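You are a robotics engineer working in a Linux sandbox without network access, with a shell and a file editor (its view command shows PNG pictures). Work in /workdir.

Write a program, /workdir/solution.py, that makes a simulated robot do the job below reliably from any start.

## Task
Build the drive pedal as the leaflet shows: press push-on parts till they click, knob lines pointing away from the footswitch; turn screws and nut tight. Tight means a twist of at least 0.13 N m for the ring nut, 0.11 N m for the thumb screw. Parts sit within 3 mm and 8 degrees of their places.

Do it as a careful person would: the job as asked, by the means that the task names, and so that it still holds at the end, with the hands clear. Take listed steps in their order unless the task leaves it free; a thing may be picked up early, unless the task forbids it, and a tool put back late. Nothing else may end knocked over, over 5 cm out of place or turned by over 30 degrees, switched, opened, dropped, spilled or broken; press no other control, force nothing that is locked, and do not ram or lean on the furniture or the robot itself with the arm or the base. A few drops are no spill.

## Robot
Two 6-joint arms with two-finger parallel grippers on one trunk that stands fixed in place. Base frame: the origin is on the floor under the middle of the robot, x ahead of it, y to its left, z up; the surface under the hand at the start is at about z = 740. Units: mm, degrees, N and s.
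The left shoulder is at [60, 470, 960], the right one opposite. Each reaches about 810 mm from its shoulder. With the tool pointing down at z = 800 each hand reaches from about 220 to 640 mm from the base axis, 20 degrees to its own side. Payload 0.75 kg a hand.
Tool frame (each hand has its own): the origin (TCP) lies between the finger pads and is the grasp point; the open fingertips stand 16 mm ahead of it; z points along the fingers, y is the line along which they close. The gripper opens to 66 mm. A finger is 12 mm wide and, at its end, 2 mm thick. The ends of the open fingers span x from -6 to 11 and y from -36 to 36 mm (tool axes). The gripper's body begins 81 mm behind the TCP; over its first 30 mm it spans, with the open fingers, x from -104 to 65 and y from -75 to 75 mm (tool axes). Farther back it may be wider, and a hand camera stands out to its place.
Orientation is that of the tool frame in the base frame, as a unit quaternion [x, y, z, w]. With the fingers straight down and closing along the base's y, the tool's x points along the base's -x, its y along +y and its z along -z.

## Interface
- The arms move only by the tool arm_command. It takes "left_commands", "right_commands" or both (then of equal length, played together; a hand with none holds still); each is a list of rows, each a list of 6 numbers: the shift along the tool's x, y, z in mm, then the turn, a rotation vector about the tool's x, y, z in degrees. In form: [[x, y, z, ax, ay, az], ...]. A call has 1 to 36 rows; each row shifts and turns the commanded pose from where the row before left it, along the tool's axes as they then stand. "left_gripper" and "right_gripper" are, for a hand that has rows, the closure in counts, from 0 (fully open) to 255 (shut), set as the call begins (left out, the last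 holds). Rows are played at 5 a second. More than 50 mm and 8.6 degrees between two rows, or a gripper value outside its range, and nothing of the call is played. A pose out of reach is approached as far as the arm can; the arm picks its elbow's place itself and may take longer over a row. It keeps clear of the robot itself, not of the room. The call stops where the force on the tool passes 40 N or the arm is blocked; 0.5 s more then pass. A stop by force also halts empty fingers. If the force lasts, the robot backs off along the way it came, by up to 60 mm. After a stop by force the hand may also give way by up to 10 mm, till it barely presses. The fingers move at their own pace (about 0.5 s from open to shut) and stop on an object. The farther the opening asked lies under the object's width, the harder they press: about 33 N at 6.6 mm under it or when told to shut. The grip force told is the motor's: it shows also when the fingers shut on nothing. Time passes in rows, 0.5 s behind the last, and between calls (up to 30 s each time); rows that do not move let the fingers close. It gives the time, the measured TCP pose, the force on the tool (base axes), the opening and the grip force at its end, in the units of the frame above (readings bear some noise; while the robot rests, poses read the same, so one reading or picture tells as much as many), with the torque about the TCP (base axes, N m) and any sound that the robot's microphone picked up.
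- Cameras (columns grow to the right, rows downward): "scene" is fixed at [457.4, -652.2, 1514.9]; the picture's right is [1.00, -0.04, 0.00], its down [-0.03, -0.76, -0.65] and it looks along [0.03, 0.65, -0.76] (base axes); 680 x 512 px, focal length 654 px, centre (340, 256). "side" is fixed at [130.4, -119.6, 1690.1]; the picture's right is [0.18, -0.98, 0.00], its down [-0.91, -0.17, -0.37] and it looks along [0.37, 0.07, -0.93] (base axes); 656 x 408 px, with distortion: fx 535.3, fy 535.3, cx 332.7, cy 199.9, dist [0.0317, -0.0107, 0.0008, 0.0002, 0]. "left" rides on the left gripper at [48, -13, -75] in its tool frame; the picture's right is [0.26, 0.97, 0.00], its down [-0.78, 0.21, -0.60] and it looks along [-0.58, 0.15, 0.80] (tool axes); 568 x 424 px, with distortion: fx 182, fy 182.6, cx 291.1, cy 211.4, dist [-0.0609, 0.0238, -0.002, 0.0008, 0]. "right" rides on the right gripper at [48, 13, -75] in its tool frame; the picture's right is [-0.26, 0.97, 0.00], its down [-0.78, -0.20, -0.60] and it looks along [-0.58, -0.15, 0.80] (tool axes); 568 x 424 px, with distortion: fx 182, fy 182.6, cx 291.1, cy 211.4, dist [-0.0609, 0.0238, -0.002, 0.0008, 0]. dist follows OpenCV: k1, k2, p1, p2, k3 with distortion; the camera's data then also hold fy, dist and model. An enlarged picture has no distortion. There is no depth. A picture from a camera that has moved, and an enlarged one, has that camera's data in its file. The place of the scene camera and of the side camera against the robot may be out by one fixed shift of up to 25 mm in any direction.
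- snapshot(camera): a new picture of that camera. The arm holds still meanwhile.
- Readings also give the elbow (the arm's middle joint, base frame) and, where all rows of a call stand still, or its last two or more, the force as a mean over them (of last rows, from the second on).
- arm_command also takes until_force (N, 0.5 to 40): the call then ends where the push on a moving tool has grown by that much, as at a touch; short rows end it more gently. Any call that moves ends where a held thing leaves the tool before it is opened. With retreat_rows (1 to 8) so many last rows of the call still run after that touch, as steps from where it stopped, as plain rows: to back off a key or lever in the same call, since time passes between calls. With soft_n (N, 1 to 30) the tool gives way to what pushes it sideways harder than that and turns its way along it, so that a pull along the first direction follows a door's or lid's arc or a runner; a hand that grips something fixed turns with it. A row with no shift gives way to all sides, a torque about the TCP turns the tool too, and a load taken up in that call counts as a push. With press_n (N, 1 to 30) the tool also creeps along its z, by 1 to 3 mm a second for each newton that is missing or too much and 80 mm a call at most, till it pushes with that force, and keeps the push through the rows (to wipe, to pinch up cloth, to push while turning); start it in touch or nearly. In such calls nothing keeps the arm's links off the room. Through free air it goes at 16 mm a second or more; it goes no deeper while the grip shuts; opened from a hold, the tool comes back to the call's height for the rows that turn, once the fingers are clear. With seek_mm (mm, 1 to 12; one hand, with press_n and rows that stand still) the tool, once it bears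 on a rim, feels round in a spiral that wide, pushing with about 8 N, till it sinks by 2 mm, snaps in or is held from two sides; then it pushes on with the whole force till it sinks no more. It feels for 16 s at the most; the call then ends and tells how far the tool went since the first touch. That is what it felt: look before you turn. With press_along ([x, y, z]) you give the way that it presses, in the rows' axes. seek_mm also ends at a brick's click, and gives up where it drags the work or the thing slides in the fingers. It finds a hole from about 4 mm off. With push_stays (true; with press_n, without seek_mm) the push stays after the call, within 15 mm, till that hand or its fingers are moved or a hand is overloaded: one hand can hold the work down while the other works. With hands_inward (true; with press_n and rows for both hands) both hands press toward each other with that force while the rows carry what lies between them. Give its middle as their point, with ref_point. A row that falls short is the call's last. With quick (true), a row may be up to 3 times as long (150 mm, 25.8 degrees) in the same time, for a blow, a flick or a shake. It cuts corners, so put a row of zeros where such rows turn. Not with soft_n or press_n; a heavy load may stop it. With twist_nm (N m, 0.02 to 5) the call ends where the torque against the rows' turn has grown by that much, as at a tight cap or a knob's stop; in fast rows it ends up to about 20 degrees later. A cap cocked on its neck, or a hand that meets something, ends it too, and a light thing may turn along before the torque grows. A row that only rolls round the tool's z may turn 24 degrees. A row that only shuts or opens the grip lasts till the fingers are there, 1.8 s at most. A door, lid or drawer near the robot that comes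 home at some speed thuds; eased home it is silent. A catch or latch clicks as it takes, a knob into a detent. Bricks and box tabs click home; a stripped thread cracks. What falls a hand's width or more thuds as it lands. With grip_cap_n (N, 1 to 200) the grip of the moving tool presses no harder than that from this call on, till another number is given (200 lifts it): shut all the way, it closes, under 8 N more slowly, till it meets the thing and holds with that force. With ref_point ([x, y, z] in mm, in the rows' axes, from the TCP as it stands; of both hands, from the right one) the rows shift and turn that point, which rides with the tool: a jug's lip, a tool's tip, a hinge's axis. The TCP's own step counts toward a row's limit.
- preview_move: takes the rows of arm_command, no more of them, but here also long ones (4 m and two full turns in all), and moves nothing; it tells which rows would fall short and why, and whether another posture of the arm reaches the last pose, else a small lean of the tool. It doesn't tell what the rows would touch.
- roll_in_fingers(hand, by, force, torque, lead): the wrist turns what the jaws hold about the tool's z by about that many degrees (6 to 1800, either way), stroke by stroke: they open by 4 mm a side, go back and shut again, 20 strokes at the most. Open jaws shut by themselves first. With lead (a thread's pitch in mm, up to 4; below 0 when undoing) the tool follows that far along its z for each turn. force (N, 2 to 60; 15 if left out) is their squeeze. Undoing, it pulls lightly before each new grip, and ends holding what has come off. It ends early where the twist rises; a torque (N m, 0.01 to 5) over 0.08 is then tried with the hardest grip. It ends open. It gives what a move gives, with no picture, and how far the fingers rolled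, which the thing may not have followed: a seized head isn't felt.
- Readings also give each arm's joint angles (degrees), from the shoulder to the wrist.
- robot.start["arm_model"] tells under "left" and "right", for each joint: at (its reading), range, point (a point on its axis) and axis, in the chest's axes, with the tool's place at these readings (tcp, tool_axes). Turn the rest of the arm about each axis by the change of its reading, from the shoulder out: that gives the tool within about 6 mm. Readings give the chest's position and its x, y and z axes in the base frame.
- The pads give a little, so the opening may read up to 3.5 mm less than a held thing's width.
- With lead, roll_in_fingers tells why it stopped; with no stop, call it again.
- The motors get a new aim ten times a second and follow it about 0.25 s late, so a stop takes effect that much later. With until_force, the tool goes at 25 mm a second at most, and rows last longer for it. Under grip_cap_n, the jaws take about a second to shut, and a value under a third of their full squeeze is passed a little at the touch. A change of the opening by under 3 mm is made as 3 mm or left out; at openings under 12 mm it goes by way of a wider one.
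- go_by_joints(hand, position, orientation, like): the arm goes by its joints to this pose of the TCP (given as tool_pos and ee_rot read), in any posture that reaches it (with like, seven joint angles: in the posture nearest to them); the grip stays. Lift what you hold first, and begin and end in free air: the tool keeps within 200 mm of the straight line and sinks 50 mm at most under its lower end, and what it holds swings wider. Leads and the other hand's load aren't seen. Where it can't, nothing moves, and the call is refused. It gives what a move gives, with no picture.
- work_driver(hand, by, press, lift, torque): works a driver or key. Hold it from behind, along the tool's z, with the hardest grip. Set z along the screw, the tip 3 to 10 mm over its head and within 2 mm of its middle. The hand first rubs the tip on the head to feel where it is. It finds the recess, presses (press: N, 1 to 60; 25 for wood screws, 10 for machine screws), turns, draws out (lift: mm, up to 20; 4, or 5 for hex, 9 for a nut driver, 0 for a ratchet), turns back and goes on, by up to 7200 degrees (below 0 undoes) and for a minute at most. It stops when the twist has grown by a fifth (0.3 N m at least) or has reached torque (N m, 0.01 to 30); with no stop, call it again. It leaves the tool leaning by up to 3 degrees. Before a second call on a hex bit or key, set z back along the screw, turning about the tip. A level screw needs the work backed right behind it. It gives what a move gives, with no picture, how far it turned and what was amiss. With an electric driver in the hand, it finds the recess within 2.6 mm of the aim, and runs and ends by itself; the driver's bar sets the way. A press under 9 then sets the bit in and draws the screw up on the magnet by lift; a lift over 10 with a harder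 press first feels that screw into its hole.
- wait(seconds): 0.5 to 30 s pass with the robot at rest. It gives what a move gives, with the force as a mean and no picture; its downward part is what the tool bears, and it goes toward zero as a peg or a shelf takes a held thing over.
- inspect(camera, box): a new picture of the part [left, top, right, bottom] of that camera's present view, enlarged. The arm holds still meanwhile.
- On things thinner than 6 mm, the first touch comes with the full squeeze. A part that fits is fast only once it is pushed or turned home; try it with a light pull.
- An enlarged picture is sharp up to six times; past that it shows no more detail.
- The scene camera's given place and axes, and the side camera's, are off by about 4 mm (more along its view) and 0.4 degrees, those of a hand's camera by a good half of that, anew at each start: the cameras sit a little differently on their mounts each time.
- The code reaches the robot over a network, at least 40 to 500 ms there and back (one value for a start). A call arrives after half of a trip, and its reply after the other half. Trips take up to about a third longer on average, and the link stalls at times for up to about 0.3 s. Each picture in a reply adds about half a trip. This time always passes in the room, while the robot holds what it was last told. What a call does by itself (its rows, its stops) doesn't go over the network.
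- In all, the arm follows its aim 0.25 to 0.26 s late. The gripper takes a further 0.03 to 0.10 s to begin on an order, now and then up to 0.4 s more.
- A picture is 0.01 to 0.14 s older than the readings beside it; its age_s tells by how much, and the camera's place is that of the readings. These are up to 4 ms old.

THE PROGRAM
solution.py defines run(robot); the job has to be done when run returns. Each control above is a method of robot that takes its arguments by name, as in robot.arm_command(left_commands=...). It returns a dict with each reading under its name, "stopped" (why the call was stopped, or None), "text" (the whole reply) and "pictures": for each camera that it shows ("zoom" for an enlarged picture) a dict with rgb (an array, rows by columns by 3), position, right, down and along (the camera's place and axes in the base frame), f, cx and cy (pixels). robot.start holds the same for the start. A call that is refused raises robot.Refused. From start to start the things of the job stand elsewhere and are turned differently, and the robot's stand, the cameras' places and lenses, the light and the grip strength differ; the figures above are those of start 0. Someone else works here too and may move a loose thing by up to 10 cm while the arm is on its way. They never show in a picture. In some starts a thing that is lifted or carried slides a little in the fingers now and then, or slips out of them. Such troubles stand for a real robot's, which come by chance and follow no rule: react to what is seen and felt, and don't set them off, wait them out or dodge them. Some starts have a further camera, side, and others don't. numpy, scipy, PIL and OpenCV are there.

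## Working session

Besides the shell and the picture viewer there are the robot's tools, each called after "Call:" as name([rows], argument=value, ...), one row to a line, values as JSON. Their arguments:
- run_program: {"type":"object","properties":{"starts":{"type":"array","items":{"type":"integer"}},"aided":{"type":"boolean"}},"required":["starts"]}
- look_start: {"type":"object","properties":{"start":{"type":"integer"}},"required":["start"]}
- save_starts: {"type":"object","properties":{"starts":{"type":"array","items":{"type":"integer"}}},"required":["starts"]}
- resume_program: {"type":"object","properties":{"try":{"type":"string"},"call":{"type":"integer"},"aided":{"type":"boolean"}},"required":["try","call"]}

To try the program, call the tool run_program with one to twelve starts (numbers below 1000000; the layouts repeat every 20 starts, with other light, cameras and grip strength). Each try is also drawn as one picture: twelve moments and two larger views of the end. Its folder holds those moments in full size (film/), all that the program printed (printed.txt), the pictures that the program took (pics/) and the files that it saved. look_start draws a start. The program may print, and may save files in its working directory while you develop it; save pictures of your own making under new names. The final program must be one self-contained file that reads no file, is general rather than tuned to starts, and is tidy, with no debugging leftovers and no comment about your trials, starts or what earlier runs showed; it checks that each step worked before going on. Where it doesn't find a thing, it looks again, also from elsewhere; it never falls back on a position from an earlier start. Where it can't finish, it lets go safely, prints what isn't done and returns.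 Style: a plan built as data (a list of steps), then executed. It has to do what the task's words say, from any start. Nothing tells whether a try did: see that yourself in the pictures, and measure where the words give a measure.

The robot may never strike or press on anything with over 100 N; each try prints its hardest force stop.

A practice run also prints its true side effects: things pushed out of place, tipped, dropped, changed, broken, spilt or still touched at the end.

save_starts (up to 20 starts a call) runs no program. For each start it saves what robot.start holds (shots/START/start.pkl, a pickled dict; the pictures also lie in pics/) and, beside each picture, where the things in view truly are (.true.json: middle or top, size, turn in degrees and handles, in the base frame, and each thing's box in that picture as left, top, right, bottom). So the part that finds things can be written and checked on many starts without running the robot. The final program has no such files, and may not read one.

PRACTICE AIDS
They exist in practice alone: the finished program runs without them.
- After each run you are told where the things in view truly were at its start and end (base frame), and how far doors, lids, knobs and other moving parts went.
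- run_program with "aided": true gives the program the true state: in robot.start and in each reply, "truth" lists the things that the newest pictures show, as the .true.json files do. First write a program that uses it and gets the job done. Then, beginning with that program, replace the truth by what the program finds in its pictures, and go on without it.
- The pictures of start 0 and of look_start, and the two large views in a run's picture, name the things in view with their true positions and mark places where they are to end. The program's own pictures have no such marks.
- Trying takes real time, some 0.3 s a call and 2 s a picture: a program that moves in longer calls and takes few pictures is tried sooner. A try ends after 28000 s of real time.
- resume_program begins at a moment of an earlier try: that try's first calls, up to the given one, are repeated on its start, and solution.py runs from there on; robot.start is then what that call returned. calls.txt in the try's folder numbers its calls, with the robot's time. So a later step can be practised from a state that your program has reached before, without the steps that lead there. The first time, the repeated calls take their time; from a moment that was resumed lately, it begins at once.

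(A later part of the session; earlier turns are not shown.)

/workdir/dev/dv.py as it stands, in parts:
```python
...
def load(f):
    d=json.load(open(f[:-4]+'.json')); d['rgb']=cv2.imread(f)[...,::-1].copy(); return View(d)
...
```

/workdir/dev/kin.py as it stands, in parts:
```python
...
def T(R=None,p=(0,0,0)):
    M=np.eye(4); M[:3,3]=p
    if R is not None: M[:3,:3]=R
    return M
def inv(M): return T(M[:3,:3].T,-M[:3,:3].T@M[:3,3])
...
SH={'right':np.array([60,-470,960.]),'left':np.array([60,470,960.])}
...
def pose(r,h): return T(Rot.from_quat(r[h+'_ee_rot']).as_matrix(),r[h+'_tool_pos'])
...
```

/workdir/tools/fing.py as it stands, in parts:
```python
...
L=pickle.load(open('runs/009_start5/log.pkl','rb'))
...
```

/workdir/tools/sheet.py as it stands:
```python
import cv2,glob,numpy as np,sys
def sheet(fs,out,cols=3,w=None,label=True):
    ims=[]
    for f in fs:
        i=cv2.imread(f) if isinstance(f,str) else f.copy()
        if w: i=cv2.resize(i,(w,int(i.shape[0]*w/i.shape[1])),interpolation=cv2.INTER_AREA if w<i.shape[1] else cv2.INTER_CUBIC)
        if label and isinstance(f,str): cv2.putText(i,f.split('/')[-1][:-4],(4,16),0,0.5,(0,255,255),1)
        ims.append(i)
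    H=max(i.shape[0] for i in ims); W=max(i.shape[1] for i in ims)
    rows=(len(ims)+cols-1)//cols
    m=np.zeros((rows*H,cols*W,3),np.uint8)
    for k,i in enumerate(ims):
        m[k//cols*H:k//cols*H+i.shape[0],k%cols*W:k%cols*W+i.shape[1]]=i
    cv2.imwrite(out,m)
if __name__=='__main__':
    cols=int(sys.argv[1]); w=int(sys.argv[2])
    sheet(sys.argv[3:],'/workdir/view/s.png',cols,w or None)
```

```bash
cd /workdir && ls start0/pics shots/0 shots/0/pics && cat dev/dv.py tools/truths.py && ls runs runs/014_start0
```

```text
shots/0:
pics
start.pkl

shots/0/pics:
000_left.json
000_left.png
000_left.true.json
000_right.json
000_right.png
000_right.true.json
000_scene.json
000_scene.png
000_scene.true.json
000_side.json
000_side.png
000_side.true.json

start0/pics:
000_left.json
000_left.png
000_right.json
000_right.png
000_scene.json
000_scene.png
000_side.json
000_side.png
from vis import *
import json,glob
def load(f):
    d=json.load(open(f[:-4]+'.json')); d['rgb']=cv2.imread(f)[...,::-1].copy(); return View(d)
def draw(view,things,scale=1,veils=(),col=(0,255,255)):
    im=cv2.resize(view.rgb[...,::-1],None,fx=scale,fy=scale,interpolation=cv2.INTER_CUBIC)
    for s,P in things:
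        p,t=visible_edges(view,s,P,things,veils)
        for u in (view.project(apply(P,p))+.5)*scale-.5:
            cv2.circle(im,(int(round(u[0])),int(round(u[1]))),0 if scale<2 else 1,col,-1)
    return im
import json,glob,sys
def truth(s):
    out={}
    for f in glob.glob(f'/workdir/shots/{s}/pics/*.true.json'):
        for t in json.load(open(f))['things']:
            out[(t['name'],tuple(t['centre']))]=t
    return [out[k] for k in sorted(out)]
if __name__=='__main__':
    names=set()
    T={s:truth(s) for s in range(20)}
    for s in T:
        for t in T[s]: names.add(t['name'])
    for n in sorted(names):
        print(n)
        for s in T:
            print('  ',s,' | '.join(f"{int(t['centre'][0])},{int(t['centre'][1])},{int(t['centre'][2])} y{int(t['yaw'])} t{t['tilt']}" for t in T[s] if t['name']==n), end=';')
        print()
runs:
002_start6
003_start5
004_start5
005_start5
006_start0
006_start1
006_start12
006_start8
007_start5
008_start5
009_start5
010_start12
010_start5
010_start8
011_start5
011_start8
012_start5
012_start8
013_start8
014_start0
014_start2
014_start6

runs/014_start0:
calls.txt
film
film.png
log.pkl
pics
printed.txt
solution.py
```

View /workdir/start0/pics/000_scene.png

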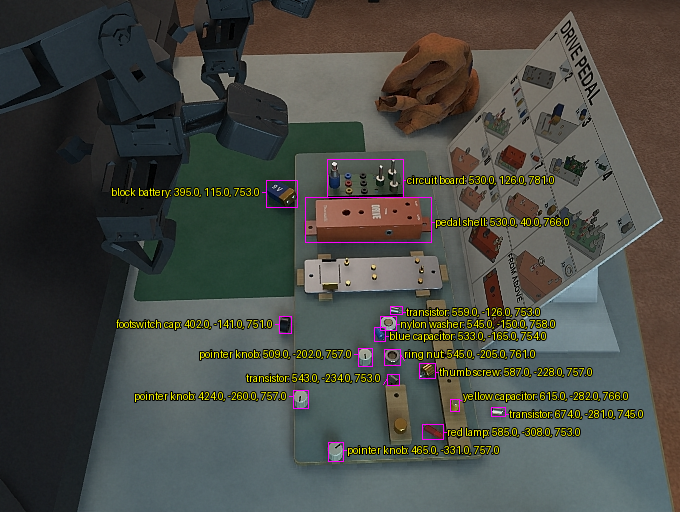

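View /workdir/start0/pics/000_left.png

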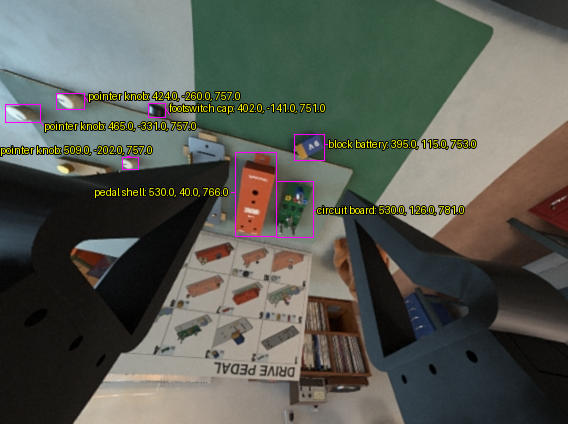

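```bash
cd /workdir && python tools/truths.py | cut -c1-1900; cat shots/0/pics/000_scene.true.json | head -c 600
```

```text
block battery
   0 395,115,753 y-48 t12;   1 441,226,756 y-165 t27;   2 446,149,757 y34 t0;   3 406,165,754 y84 t40;   4 444,213,757 y-38 t0;   5 416,215,757 y-109 t0;   6 434,240,757 y-23 t0;   7 434,211,757 y-36 t0;   8 396,172,753 y139 t13;   9 399,159,754 y140 t14;   10 421,126,757 y122 t0;   11 424,192,757 y-92 t0;   12 397,193,752 y78 t21;   13 405,161,755 y-140 t17;   14 425,143,757 y180 t0;   15 358,32,748 y-13 t0;   16 348,26,748 y109 t0;   17 395,177,753 y3 t12;   18 347,38,748 y-77 t0;   19 417,142,757 y11 t0;
blue capacitor
   0 533,-165,754 y-156 t90;   1 533,-132,754 y88 t90;   2 658,-256,745 y104 t90;   3 667,-126,745 y16 t90;   4 572,-255,754 y33 t90;   5 640,-276,754 y101 t90;   6 523,-114,754 y-47 t90;   7 660,-104,745 y-90 t90;   8 664,-139,745 y-2 t90;   9 638,-130,754 y-81 t90;   10 658,-96,745 y-75 t90;   11 683,-261,745 y72 t90;   12 545,-233,754 y155 t90;   13 597,-174,754 y-2 t90;   14 656,-202,745 y82 t90;   15 643,-231,754 y-86 t90;   16 568,-172,754 y158 t90;   17 516,-273,754 y-159 t90;   18 528,-130,754 y13 t90;   19 583,-196,754 y42 t90;
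circuit board
   0 530,126,781 y-90 t0;   1 530,126,781 y-90 t0;   2 530,76,781 y-90 t0;   3 562,150,780 y-134 t7;   4 559,121,780 y-96 t6;   5 530,126,781 y-90 t0;   6 554,190,780 y98 t6;   7 562,152,779 y96 t15;   8 530,126,781 y-90 t0;   9 569,149,781 y69 t10;   10 530,76,781 y-90 t0;   11 530,126,781 y-90 t0;   12 530,126,781 y-90 t0;   13 518,159,779 y81 t10;   14 530,126,781 y-90 t0;   15 547,108,779 y69 t5;   16 530,126,781 y-90 t0;   17 571,141,781 y70 t0;   18 569,138,781 y-75 t7;   19 530,126,781 y-90 t0;
footswitch cap
   0 402,-141,751 y76 t90;   1 378,-184,746 y-115 t0;   2 386,-270,746 y-167 t180;   3 388,-210,746 y154 t0;   4 364,-198,746 y9 t0;   5 445,-223,755 y122 t0;   6 408,-152,751 y-122 t38;   7 462,-197,755 y76 t0;   8 409,-193,751 y82 t40;   9 326,-136,746 y167 t0;   10 432,-246,755 y-139 t0;   11 425,-163,755 y-66 t0;   12 359,-178,746 y-31 t0;   13 339,-108,746 y-18 t0;   14 386,-109,746 y-89 t0;   15 443,-238,755 y65 t0;   16 361,-184,746 y50 t0;   17 418,-166,755 y94 t0;   18 501,-213,755 y107 t0;   19 362,-215,746 y-73 t0;
nylon washer
   0 545,-150,758 y-90 t0;   1 545,-150,758 y-90 t0;   2 545,-200,758 y-90 t0;   3 545,-150,758 y-90 t0;   4 545,-150,758 y-90 t0;   5 545,-150,758 y-90 t0;   6 545,-100,758 y-90 t0;   7 545,-150,758 y-90 t0;   8 545,-150,758 y-90 t0;   9 545,-150,758 y-90 t0;   10 545,-200,758 y-90 t0;   11 545,-150,758 y-90 t0;   12 545,-150,758 y-90 t0;   13 545,-150,758 y-90 t0;   14 545,-150,758 y-90 t0;   15 545,-200,758 y-90 t0;   16 545,-150,758 y-90 t0;   17 545,-150,758 y-90 t0;   18 545,-150,758 y-90 t0;   19 545,-150,758 y-90 t0;
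pedal shell
   0 530,40,766 y-90 t0;   1 530,40,766 y-90 t0;   2 530,-10,766 y-90 t0;   3 530,40,766 y-90 t0;   4 530,40,766 y-90 t0;   5 530,40,766 y-90 t0;   6 530,90,766 y-90 t0;   7 530,40,766 y-90 t0;   8 530,40,766 y-90 t0;   9 530,40,766 y-90 t0;   10 530,-10,766 y-90 t0;   11 530,40,766 y-90 t0;   12 530,40,766 y-90 t0;   13 530,40,766 y-90 t0;   14 530,40,766 y-90 t0;   15 530,-10,766 y-90 t0;   16 530,40,766 y-90 t0;   17 563,25,766 y-93 t0;   18 530,40,766 y-90 t0;   19 501,21,766 y90 t0;
pointer knob
   0 424,-260,757 y173 t0 | 465,-331,757 y-53 t0 | 509,-202,757 y-177 t0;   1 327,-280,748 y-158 t0 | 346,-136,748 y153 t0 | 367,-350,748 y-81 t0;   2 458,-419,748 y149 t0 | 500,-208,757 y-175 t0 | 513,-356,757 y154 t0;   3 335,-124,748 y-157 t0 | 341,-336,748 y-168 t0 | 434,-256,757 y156 t0;   4 434,-221,757 y138 t0 | 473,-334,757 y-176 t0 | 500,-280,757 y125 t0;   5 359,-88,748 y-179 t0 | 378,-295,748 y140 t0 | 496,-285,757 y-128 t0;   6 402,-194,749 y-89 t90 | 482,-88,757 y123 t0 | 495,-267,757 y89 t0;   7 341,-133,748 y51 t0 | 349,-305,748 y175 t0 | 388,-315,748 y9 t0;   8 323,-199,748 y147 t0 | 367,-247,748 y136 t0 | 428,-333,757 y-51 t0;   9 377,-117,748 y-57 t0 | 420,-337,757 y-168 t0 | 512,-394,748 y-64 t0;   10 338,-187,748 y-159 t0 | 439,-320,757 y140 t0 | 494,-438,748 y30 t0;   11 396,-121,749 y89 t90 | 434,-308,757 y-122 t0 | 438,-416,748 y148 t0;   12 299,-300,748 y48 t0 | 432,-158,757 y-106 t0 | 481,-241,757 y-38 t0;   13 394,-317,749 y-89 t90 | 448,-258,757 y-139 t0 | 448,-144,757 y68 t0;   14 421,-394,748 y-135 t0 | 495,-418,748 y70 t0 | 503,-208,757 y102 t0;   15 426,-351,757 y-21 t0 | 505,-225,757 y71 t0 | 506,-379,757 y97 t0;   16 355,-348,748 y-130 t0 | 431,-190,757 y-173 t0 | 505,-242,757 y-161 t0;   17 369,-223,748 y0 t0 | 405,-327,748 y-115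 t0 | 463,-289,757 y-105 t0;   18 314,-246,748 y-83 t0 | 448,-181,757 y-178 t0 | 499,-261,757 y25 t0;   19 357,-129,748 y73 t0 | 377,-284,748 y127 t0 | 439,-407,748 y116 t0;
red lamp
   0 585,-308,753 y54 t90;   1 615,-320,770 y-90 t0;   2 581,-335,753 y39 t90;   3 615,-320,770 y-90 t0;   4 642,-310,753 y-115 t90;   5 641,-326,753 y32 t90;   6 615,-270,770 y-90 t0;   7 595,-329,753 y-16 t90;   8 585,-314,753 y-130 t90;   9 586,-322,753 y-157 t90;   10 615,-370,770 y-90 t0;   11 615,-320,770 y-90 t0;   12 573,-303,753 y53 t90;   13 615,-320,770 y-90 t0;   14 615,-320,770 y-90 t0;   15 521,-349,753 y-28 t90;   16 520,-295,753 y-87 t90;   17 615,-320,770 y-90 t0;   18 591,-330,753 y-13 t90;   19 571,-291,753 y-33 t90;
ring nut
   0 545,-205,761 y-90 t0;   1 545,-205,761 y-90 t0;   2 545,-255,761 y-90 t0;   3 545,-205,761 y-90 t0;   4 545,-205,761 y-90 t0;   5 545,-205,761 y-90 t0;   6 545,-155,761 y-90 t0;   7 545,-205,761 y-90 t0;   8 545,-205,761 y-90 t0;   9 545,-205,761 y-90 t0;   10 545,-255,761 y-90 t0;   11 545,-205,761 y-90 t0;   12 545,-205,761 y-90 t0;   13 545,-205,761 y-90 t0;   14 545,-205,761 y-90 t0;   15 545,-255,761 y-90 t0;   16 545,-205,761 y-90 t0;   17 545,-205,761 y-90 t0;   18 545,-205,761 y-90 t0;   19 545,-205,761 y-90 t0;
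thumb screw
   0 587,-228,757 y124 t90;   1 640,-253,757 y116 t90;   2 686,-273,748 y-149 t90;   3 521,-247,757 y167 t90;   4 582,-170,757 y172 t90;   5 679,-256,748 y-13 t90;   6 545,-213,765 y-90 t0;   7 576,-207,757 y87 t90;   8 664,-219,748 y32 t90;   9 692,-249,748 y172 t90;   10 576,-313,757 y110 t90;   11 675,-214,748 y-140 t90;   12 643,-161,757 y68 t90;   13 646,-189,757 y-134 t90;   14 524,-120,757 y108 t90;   15 571,-183,757 y-45 t90;   16 525,-159,757 y85 t90;   17 639,-131,757 y-101 t90;   18 665,-216,748 y-5 t90;   19 708,-279,748 y-70 t90;
transistor
   0 543,-234,753 y-134 t90 | 559,-126,753 y75 t90 | 674,-281,745 y-11 t90;   1 578,-147,753 y141 t90 | 592,-201,753 y-177 t90 | 654,-156,744 y-17 t90;   2 541,-225,753 y84 t90 | 643,-191,753 y128 t90 | 660,-333,745 y166 t90;   3 571,-133,753 y179 t90 | 654,-181,744 y-3 t90 | 709,-262,745 y-79 t90;   4 529,-136,754 y-28 t90 | 571,-129,754 y-9 t90 | 656,-139,745 y-147 t90;   5 574,-253,753 y-160 t90 | 587,-117,753 y159 t90 | 637,-242,753 y166 t90;   6 586,-78,754 y-65 t90 | 641,-75,754 y-47 t90 | 684,-219,745 y133 t90;   7 527,-270,753 y4 t90 | 587,-260,753 y-93 t90 | 654,-213,745 y45 t90;   8 534,-136,753 y86 t90 | 578,-145,753 y116 t90 | 641,-267,753 y55 t90;   9 569,-153,753 y119 t90 | 580,-275,753 y99 t90 | 663,-153,744 y-119 t90;   10 526,-197,753 y168 t90 | 627,39,753 y-166 t90 | 709,-318,745 y-94 t90;   11 589,-119,753 y60 t90 | 591,-276,753 y6 t90 | 655,-147,745 y-173 t90;   12 534,-135,754 y-138 t90 | 538,-176,754 y-56 t90 | 575,-226,754 y80 t90;   13 540,-173,753 y-6 t90 | 575,-279,753 y-26 t90 | 692,-245,745 y47 t90;   14 638,-175,754 y89 t90 | 654,77,745 y-128 t90 | 664,-253,745 y-56 t90;   15 567,-322,753 y-108 t90 | 578,-59,753 y-140 t90 | 696,-297,745 y104 t90;   16 572,-219,754 y162 t90 | 657,-265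,745 y-163 t90 | 658,-192,745 y56 t90;   17 571,-234,753 y-141 t90 | 574,-126,753 y104 t90 | 588,-211,753 y101 t90;   18 587,-198,753 y-4 t90 | 591,-124,753 y-6 t90 | 663,-99,744 y-31 t90;   19 529,-123,753 y-62 t90 | 660,-181,745 y-11 t90 | 673,-271,745 y-26 t90;
yellow capacitor
   0 615,-282,766 y-90 t0;   1 578,-326,754 y162 t90;   2 615,-332,766 y-90 t0;   3 668,-304,745 y84 t90;   4 583,-305,754 y24 t90;   5 569,-288,754 y150 t90;   6 615,-232,766 y-90 t0;   7 615,-282,766 y-90 t0;   8 659,-298,745 y2 t90;   9 615,-282,766 y-90 t0;   10 579,-369,754 y-118 t90;   11 615,-282,766 y-90 t0;   12 638,-293,754 y129 t90;   13 653,-338,745 y165 t90;   14 575,-284,754 y-133 t90;   15 615,-332,766 y-90 t0;   16 615,-282,766 y-90 t0;   17 565,-288,754 y145 t90;   18 695,-282,745 y-18 t90;   19 615,-282,766 y-90 t0;
{"time_s": 0.0, "things": [{"name": "block battery", "centre": [395.0, 115.0, 753.0], "size": [48.0, 26.0, 17.0], "yaw": -48.0, "tilt": 12, "foot_top_z": [740.0, 767.0], "box": [266, 180, 297, 207]}, {"name": "circuit board", "centre": [530.0, 126.0, 781.0], "size": [50.0, 122.0, 49.0], "yaw": -90.0, "tilt": 0, "foot_top_z": [757.0, 806.0], "box": [327, 159, 403, 197]}, {"name": "pedal shell", "centre": [530.0, 40.0, 766.0], "size": [58.0, 198.0, 34.0], "yaw": -90.0, "tilt": 0, "foot_top_z": [749.0, 783.0], "box": [305, 197, 431, 242]}, {"name": "nylon washer", "centre": [545.0, -150.0, 758.0]
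```

```bash
cd /workdir && cat > /tmp/m.py <<'E'
import sys; sys.path.insert(0,'tools')
from sheet import *
ims=[cv2.resize(cv2.imread(f'shots/{s}/pics/000_scene.png')[120:512,200:600],None,fx=1,fy=1) for s in range(20)]
for s,i in enumerate(ims): cv2.putText(i,str(s),(4,16),0,.6,(0,255,255),2)
sheet(ims,'view/s.png',5)
E
python /tmp/m.py
```

```text
(no output)
```

View /workdir/view/s.png

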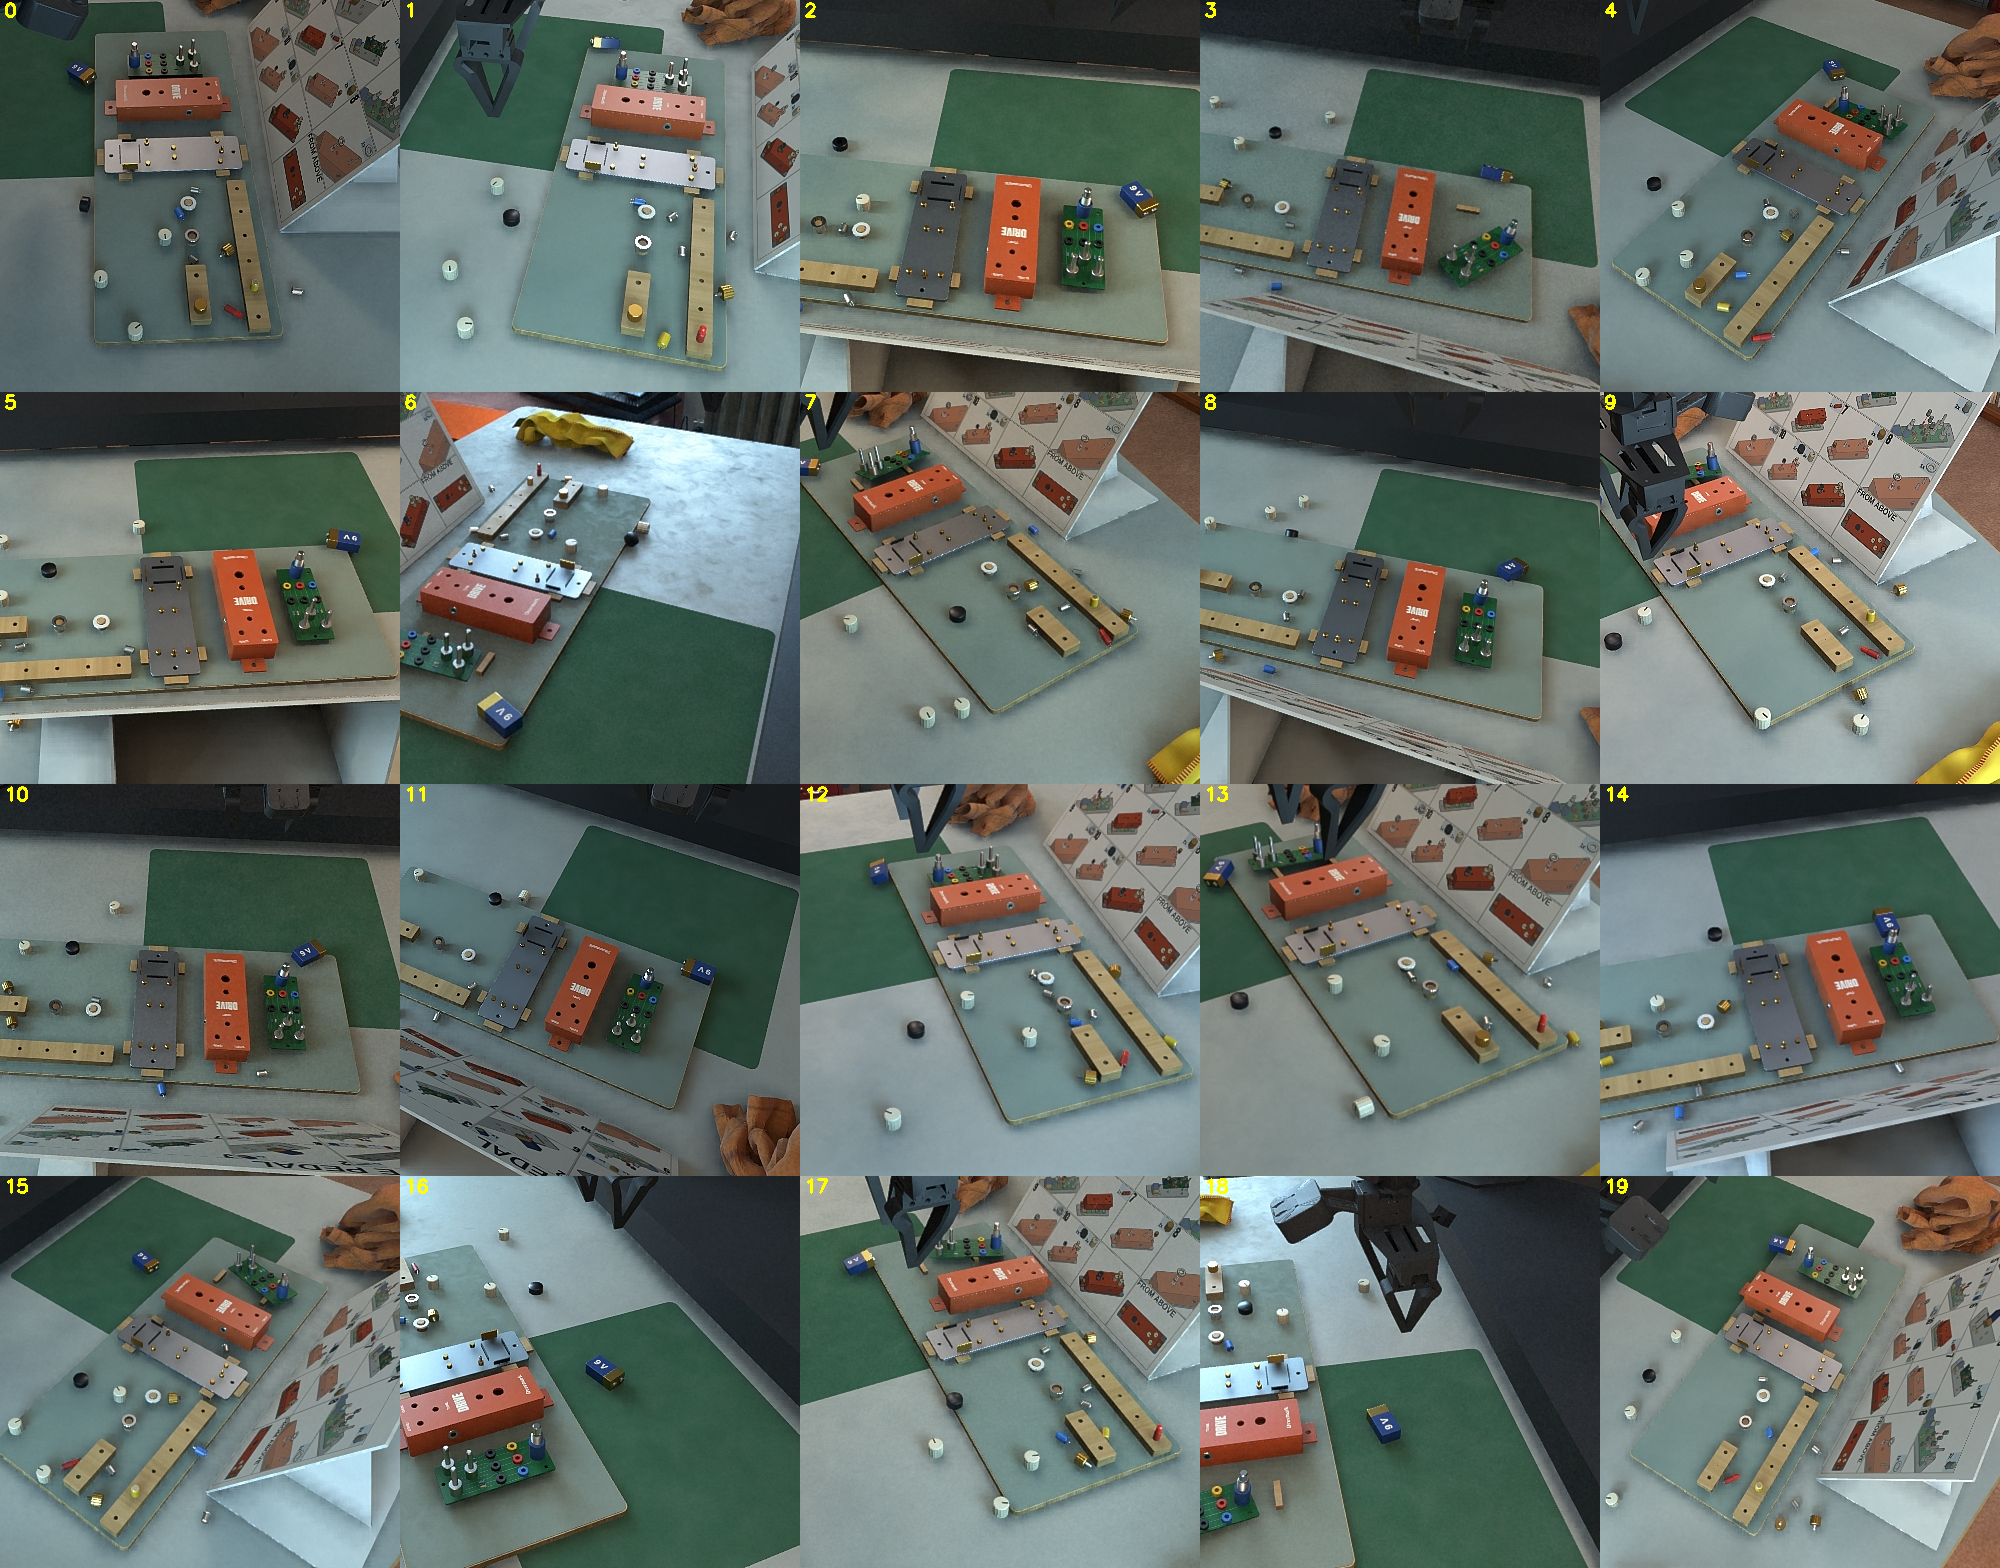

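```bash
cd /workdir && cat > /tmp/a.py <<'E'
import pickle,numpy as np,sys
sys.path.insert(0,'dev')
from kin import *
np.set_printoptions(suppress=True,precision=3,linewidth=200)
for s in range(0,20,2):
    d=pickle.load(open(f'shots/{s}/start.pkl','rb'))
    out=[]
    for h in SH:
        p=d['pictures'][h]; C=T(np.array([p['right'],p['down'],p['along']]).T,p['position']); L=inv(pose(d,h))@C
        out+=[L[:3,3].round(1),L[:3,2].round(2),round(p['f'],1),p['rgb'].shape[:2]]
    print(s,d['chest position'],list(d['pictures']),*out)
print({k:v for k,v in d['pictures']['left'].items() if k!='rgb'})
log=pickle.load(open('runs/014_start0/log.pkl','rb'))
for th,h,r in log[:3]: print(th['name'],h,r['text'][:300],{k:(v if k!='rgb' else v.shape) for k,v in r['pictures']['zoom'].items()})
print([k for k in d])
E
python /tmp/a.py; head -20 runs/014_start0/calls.txt | cut -c1-200; cat tools/fing.py | head -40
```

```text
0 [0.1, -0.0, 960.1] ['scene', 'right', 'left', 'side'] [ 47.3  13.1 -74.3] [-0.58 -0.15  0.8 ] 182.0 (424, 568) [ 47.8 -11.8 -74.4] [-0.58  0.15  0.8 ] 182.0 (424, 568)
2 [0.1, -0.2, 960.1] ['scene', 'right', 'left', 'side'] [ 47.1  13.  -74.4] [-0.58 -0.15  0.8 ] 182.0 (424, 568) [ 47.7 -11.8 -74.4] [-0.58  0.15  0.8 ] 182.0 (424, 568)
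4 [-0.1, 0.1, 960.0] ['scene', 'right', 'left', 'side'] [ 47.8  13.3 -74.5] [-0.58 -0.15  0.8 ] 182.0 (424, 568) [ 48.1 -12.2 -74.7] [-0.58  0.15  0.8 ] 182.0 (424, 568)
6 [0.1, -0.0, 959.9] ['scene', 'right', 'left', 'side'] [ 47.6  12.1 -74.3] [-0.58 -0.15  0.8 ] 182.0 (424, 568) [ 46.7 -12.5 -74.3] [-0.58  0.15  0.8 ] 182.0 (424, 568)
8 [-0.1, -0.2, 960.0] ['scene', 'right', 'left', 'side'] [ 47.1  13.3 -74.5] [-0.58 -0.15  0.8 ] 182.0 (424, 568) [ 47.6 -11.6 -74.5] [-0.58  0.15  0.8 ] 182.0 (424, 568)
10 [0.3, -0.0, 959.8] ['scene', 'right', 'left', 'side'] [ 48.4  12.4 -74.3] [-0.58 -0.15  0.8 ] 182.0 (424, 568) [ 47.6 -13.6 -74.7] [-0.58  0.15  0.8 ] 182.0 (424, 568)
12 [-0.0, -0.0, 959.9] ['scene', 'right', 'left', 'side'] [ 48.2  12.3 -74.1] [-0.58 -0.15  0.8 ] 182.0 (424, 568) [ 47.4 -13.4 -74.6] [-0.58  0.15  0.8 ] 182.0 (424, 568)
14 [0.2, -0.1, 960.0] ['scene', 'right', 'left', 'side'] [ 47.3  12.3 -74.4] [-0.58 -0.15  0.8 ] 182.0 (424, 568) [ 46.9 -13.1 -74.5] [-0.58  0.15  0.8 ] 182.0 (424, 568)
16 [0.1, -0.0, 960.0] ['scene', 'right', 'left', 'side'] [ 48.1  12.  -74.5] [-0.58 -0.15  0.8 ] 182.0 (424, 568) [ 47.9 -13.7 -74.6] [-0.58  0.16  0.8 ] 182.0 (424, 568)
18 [-0.0, 0.1, 960.0] ['scene', 'right', 'left', 'side'] [ 47.8  12.8 -74.2] [-0.58 -0.15  0.8 ] 182.0 (424, 568) [ 48.4 -11.9 -74.2] [-0.58  0.15  0.8 ] 182.0 (424, 568)
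{'position': array([ 301.2,   44.6, 1032.9]), 'right': array([-0.252,  0.968,  0.013]), 'down': array([0.782, 0.196, 0.592]), 'along': array([ 0.57 ,  0.159, -0.806]), 'f': 182.0, 'cx': 291.1, 'cy': 211.4, 'fy': 182.6, 'dist': array([-0.061,  0.024, -0.002,  0.001,  0.   ]), 'model': 'radial', 'age_s': 0.034}
block battery left 3.90 times; it has an f, cx and cy of its own {'position': array([332.9, 163.3, 897.6]), 'right': array([ 0.526,  0.849, -0.038]), 'down': array([ 0.613, -0.348,  0.709]), 'along': array([ 0.589, -0.396, -0.704]), 'f': 709.4, 'cx': 297.8, 'cy': 428.1, 'age_s': 0.031, 'rgb': (421, 568, 3)}
block battery left 3.89 times; it has an f, cx and cy of its own {'position': array([385.6, 184.7, 900.5]), 'right': array([ 0.973, -0.192,  0.13 ]), 'down': array([-0.229, -0.714,  0.662]), 'along': array([-0.034, -0.673, -0.739]), 'f': 708.8, 'cx': 267.9, 'cy': 441.9, 'age_s': 0.046, 'rgb': (421, 568, 3)}
nylon washer right 5.88 times; it has an f, cx and cy of its own {'position': array([ 473.6, -180.5,  900.9]), 'right': array([-0.322,  0.946,  0.038]), 'down': array([0.679, 0.203, 0.705]), 'along': array([ 0.659,  0.253, -0.708]), 'f': 1070.1, 'cx': 281.7, 'cy': 527.9, 'age_s': 0.031, 'rgb': (421, 568, 3)}
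['stopped', 'text', 'clock', 'left_tool_pos', 'left_ee_rot', 'left_wrist_force', 'left_moment', 'left_finger_gap', 'left_finger_force', 'left_joint angles', 'left_elbow', 'right_tool_pos', 'right_ee_rot', 'right_wrist_force', 'right_moment', 'right_finger_gap', 'right_finger_force', 'right_joint angles', 'right_elbow', 'chest position', 'chest axes', 'pictures', 'arm_model']
1 1.8 s go_by_joints
2 3.0 s wait
3 4.7 s go_by_joints
4 5.9 s wait
5 6.2 s snapshot
6 6.7 s inspect
7 8.7 s go_by_joints
8 10.0 s wait
9 10.3 s snapshot
10 10.7 s inspect
11 12.8 s go_by_joints
12 14.1 s wait
13 14.4 s snapshot
14 14.8 s inspect
15 16.8 s go_by_joints
16 18.1 s wait
17 18.4 s snapshot
18 18.8 s inspect
19 20.8 s go_by_joints
20 22.1 s wait
import pickle,sys,cv2,numpy as np
sys.path.insert(0,'dev')
from dv import *
import kin
from scipy.optimize import least_squares
np.set_printoptions(suppress=True,precision=1,linewidth=200)
L=pickle.load(open('runs/009_start5/log.pkl','rb'))
def V(i):
    v=View(L[i][2]); v.pose=inverse(kin.pose(L[i][3],'right'))@v.pose; return v
P={'tip+':[(0,-1,361,311),(0,1,569,258),(2,-1,1317,300),(2,1,1428,273),(3,-1,332,1015),(3,1,603,948),(5,-1,1330,993),(5,1,1412,970),(1,-1,205,369),(1,1,742,238)],
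'tip-':[(0,-1,369,336),(0,1,575,285),(2,-1,1325,325),(3,-1,357,1080),(3,1,612,1018),(5,-1,1352,1055),(1,-1,238,431),(1,1,748,313)],
'apex':[(0,-1,345,362),(0,1,598,305),(2,-1,1309,350),(3,-1,315,1140),(3,1,648,1063),(5,-1,1325,1120),(1,-1,178,494),(1,1,815,358)],
'knee':[(0,-1,240,420),(0,1,725,312),(2,-1,1238,405),(2,1,1505,343),(3,-1,95,1272),(3,1,803,1128),(5,-1,1170,1238),(5,1,1505,1163)],
'low':[(0,-1,293,612),(0,1,750,568),(2,-1,1280,603),(2,1,1551,582)],
'knee2':[(0,-1,243,472),(2,-1,1240,457),(3,1,835,1298)]}
gap={0:66,2:33,3:33,5:10,1:66}; off={0:(0,0),2:(909,0),3:(0,674),5:(909,674),1:(0,0)}
Vs={i:V(i) for i in gap}
def px(i,a,b): return (np.array([a,b])-off[i]+.5)/1.6-.5
def res(x):
    r=[]
    for k,(n,obs) in enumerate(P.items()):
        X=x[7+3*k:10+3*k]
        for i,s,a,b in obs:
            v=Vs[i]; p0=v.pose; v.pose=nudged(p0,np.r_[x[:3],x[3:6]])
            r+=list(v.project(np.array([X[0],s*(gap[i]/2*x[6]+X[1]),X[2]]))-px(i,a,b)); v.pose=p0
    return np.r_[r,x[:3]/2,x[3:6]/.2,(x[7]+x[10])*3,(x[9]+x[12]-32)*3]
s=least_squares(res,np.r_[np.zeros(6),1,6,0,16,-6,0,16,0,0,0,15,0,-20,-5,0,-40,5,0,-20.]); x=s.x
print(x[:6],x[6],np.abs(s.fun).max()); print(dict(zip(P,x[7:].reshape(-1,3))))
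print(s.fun)
```

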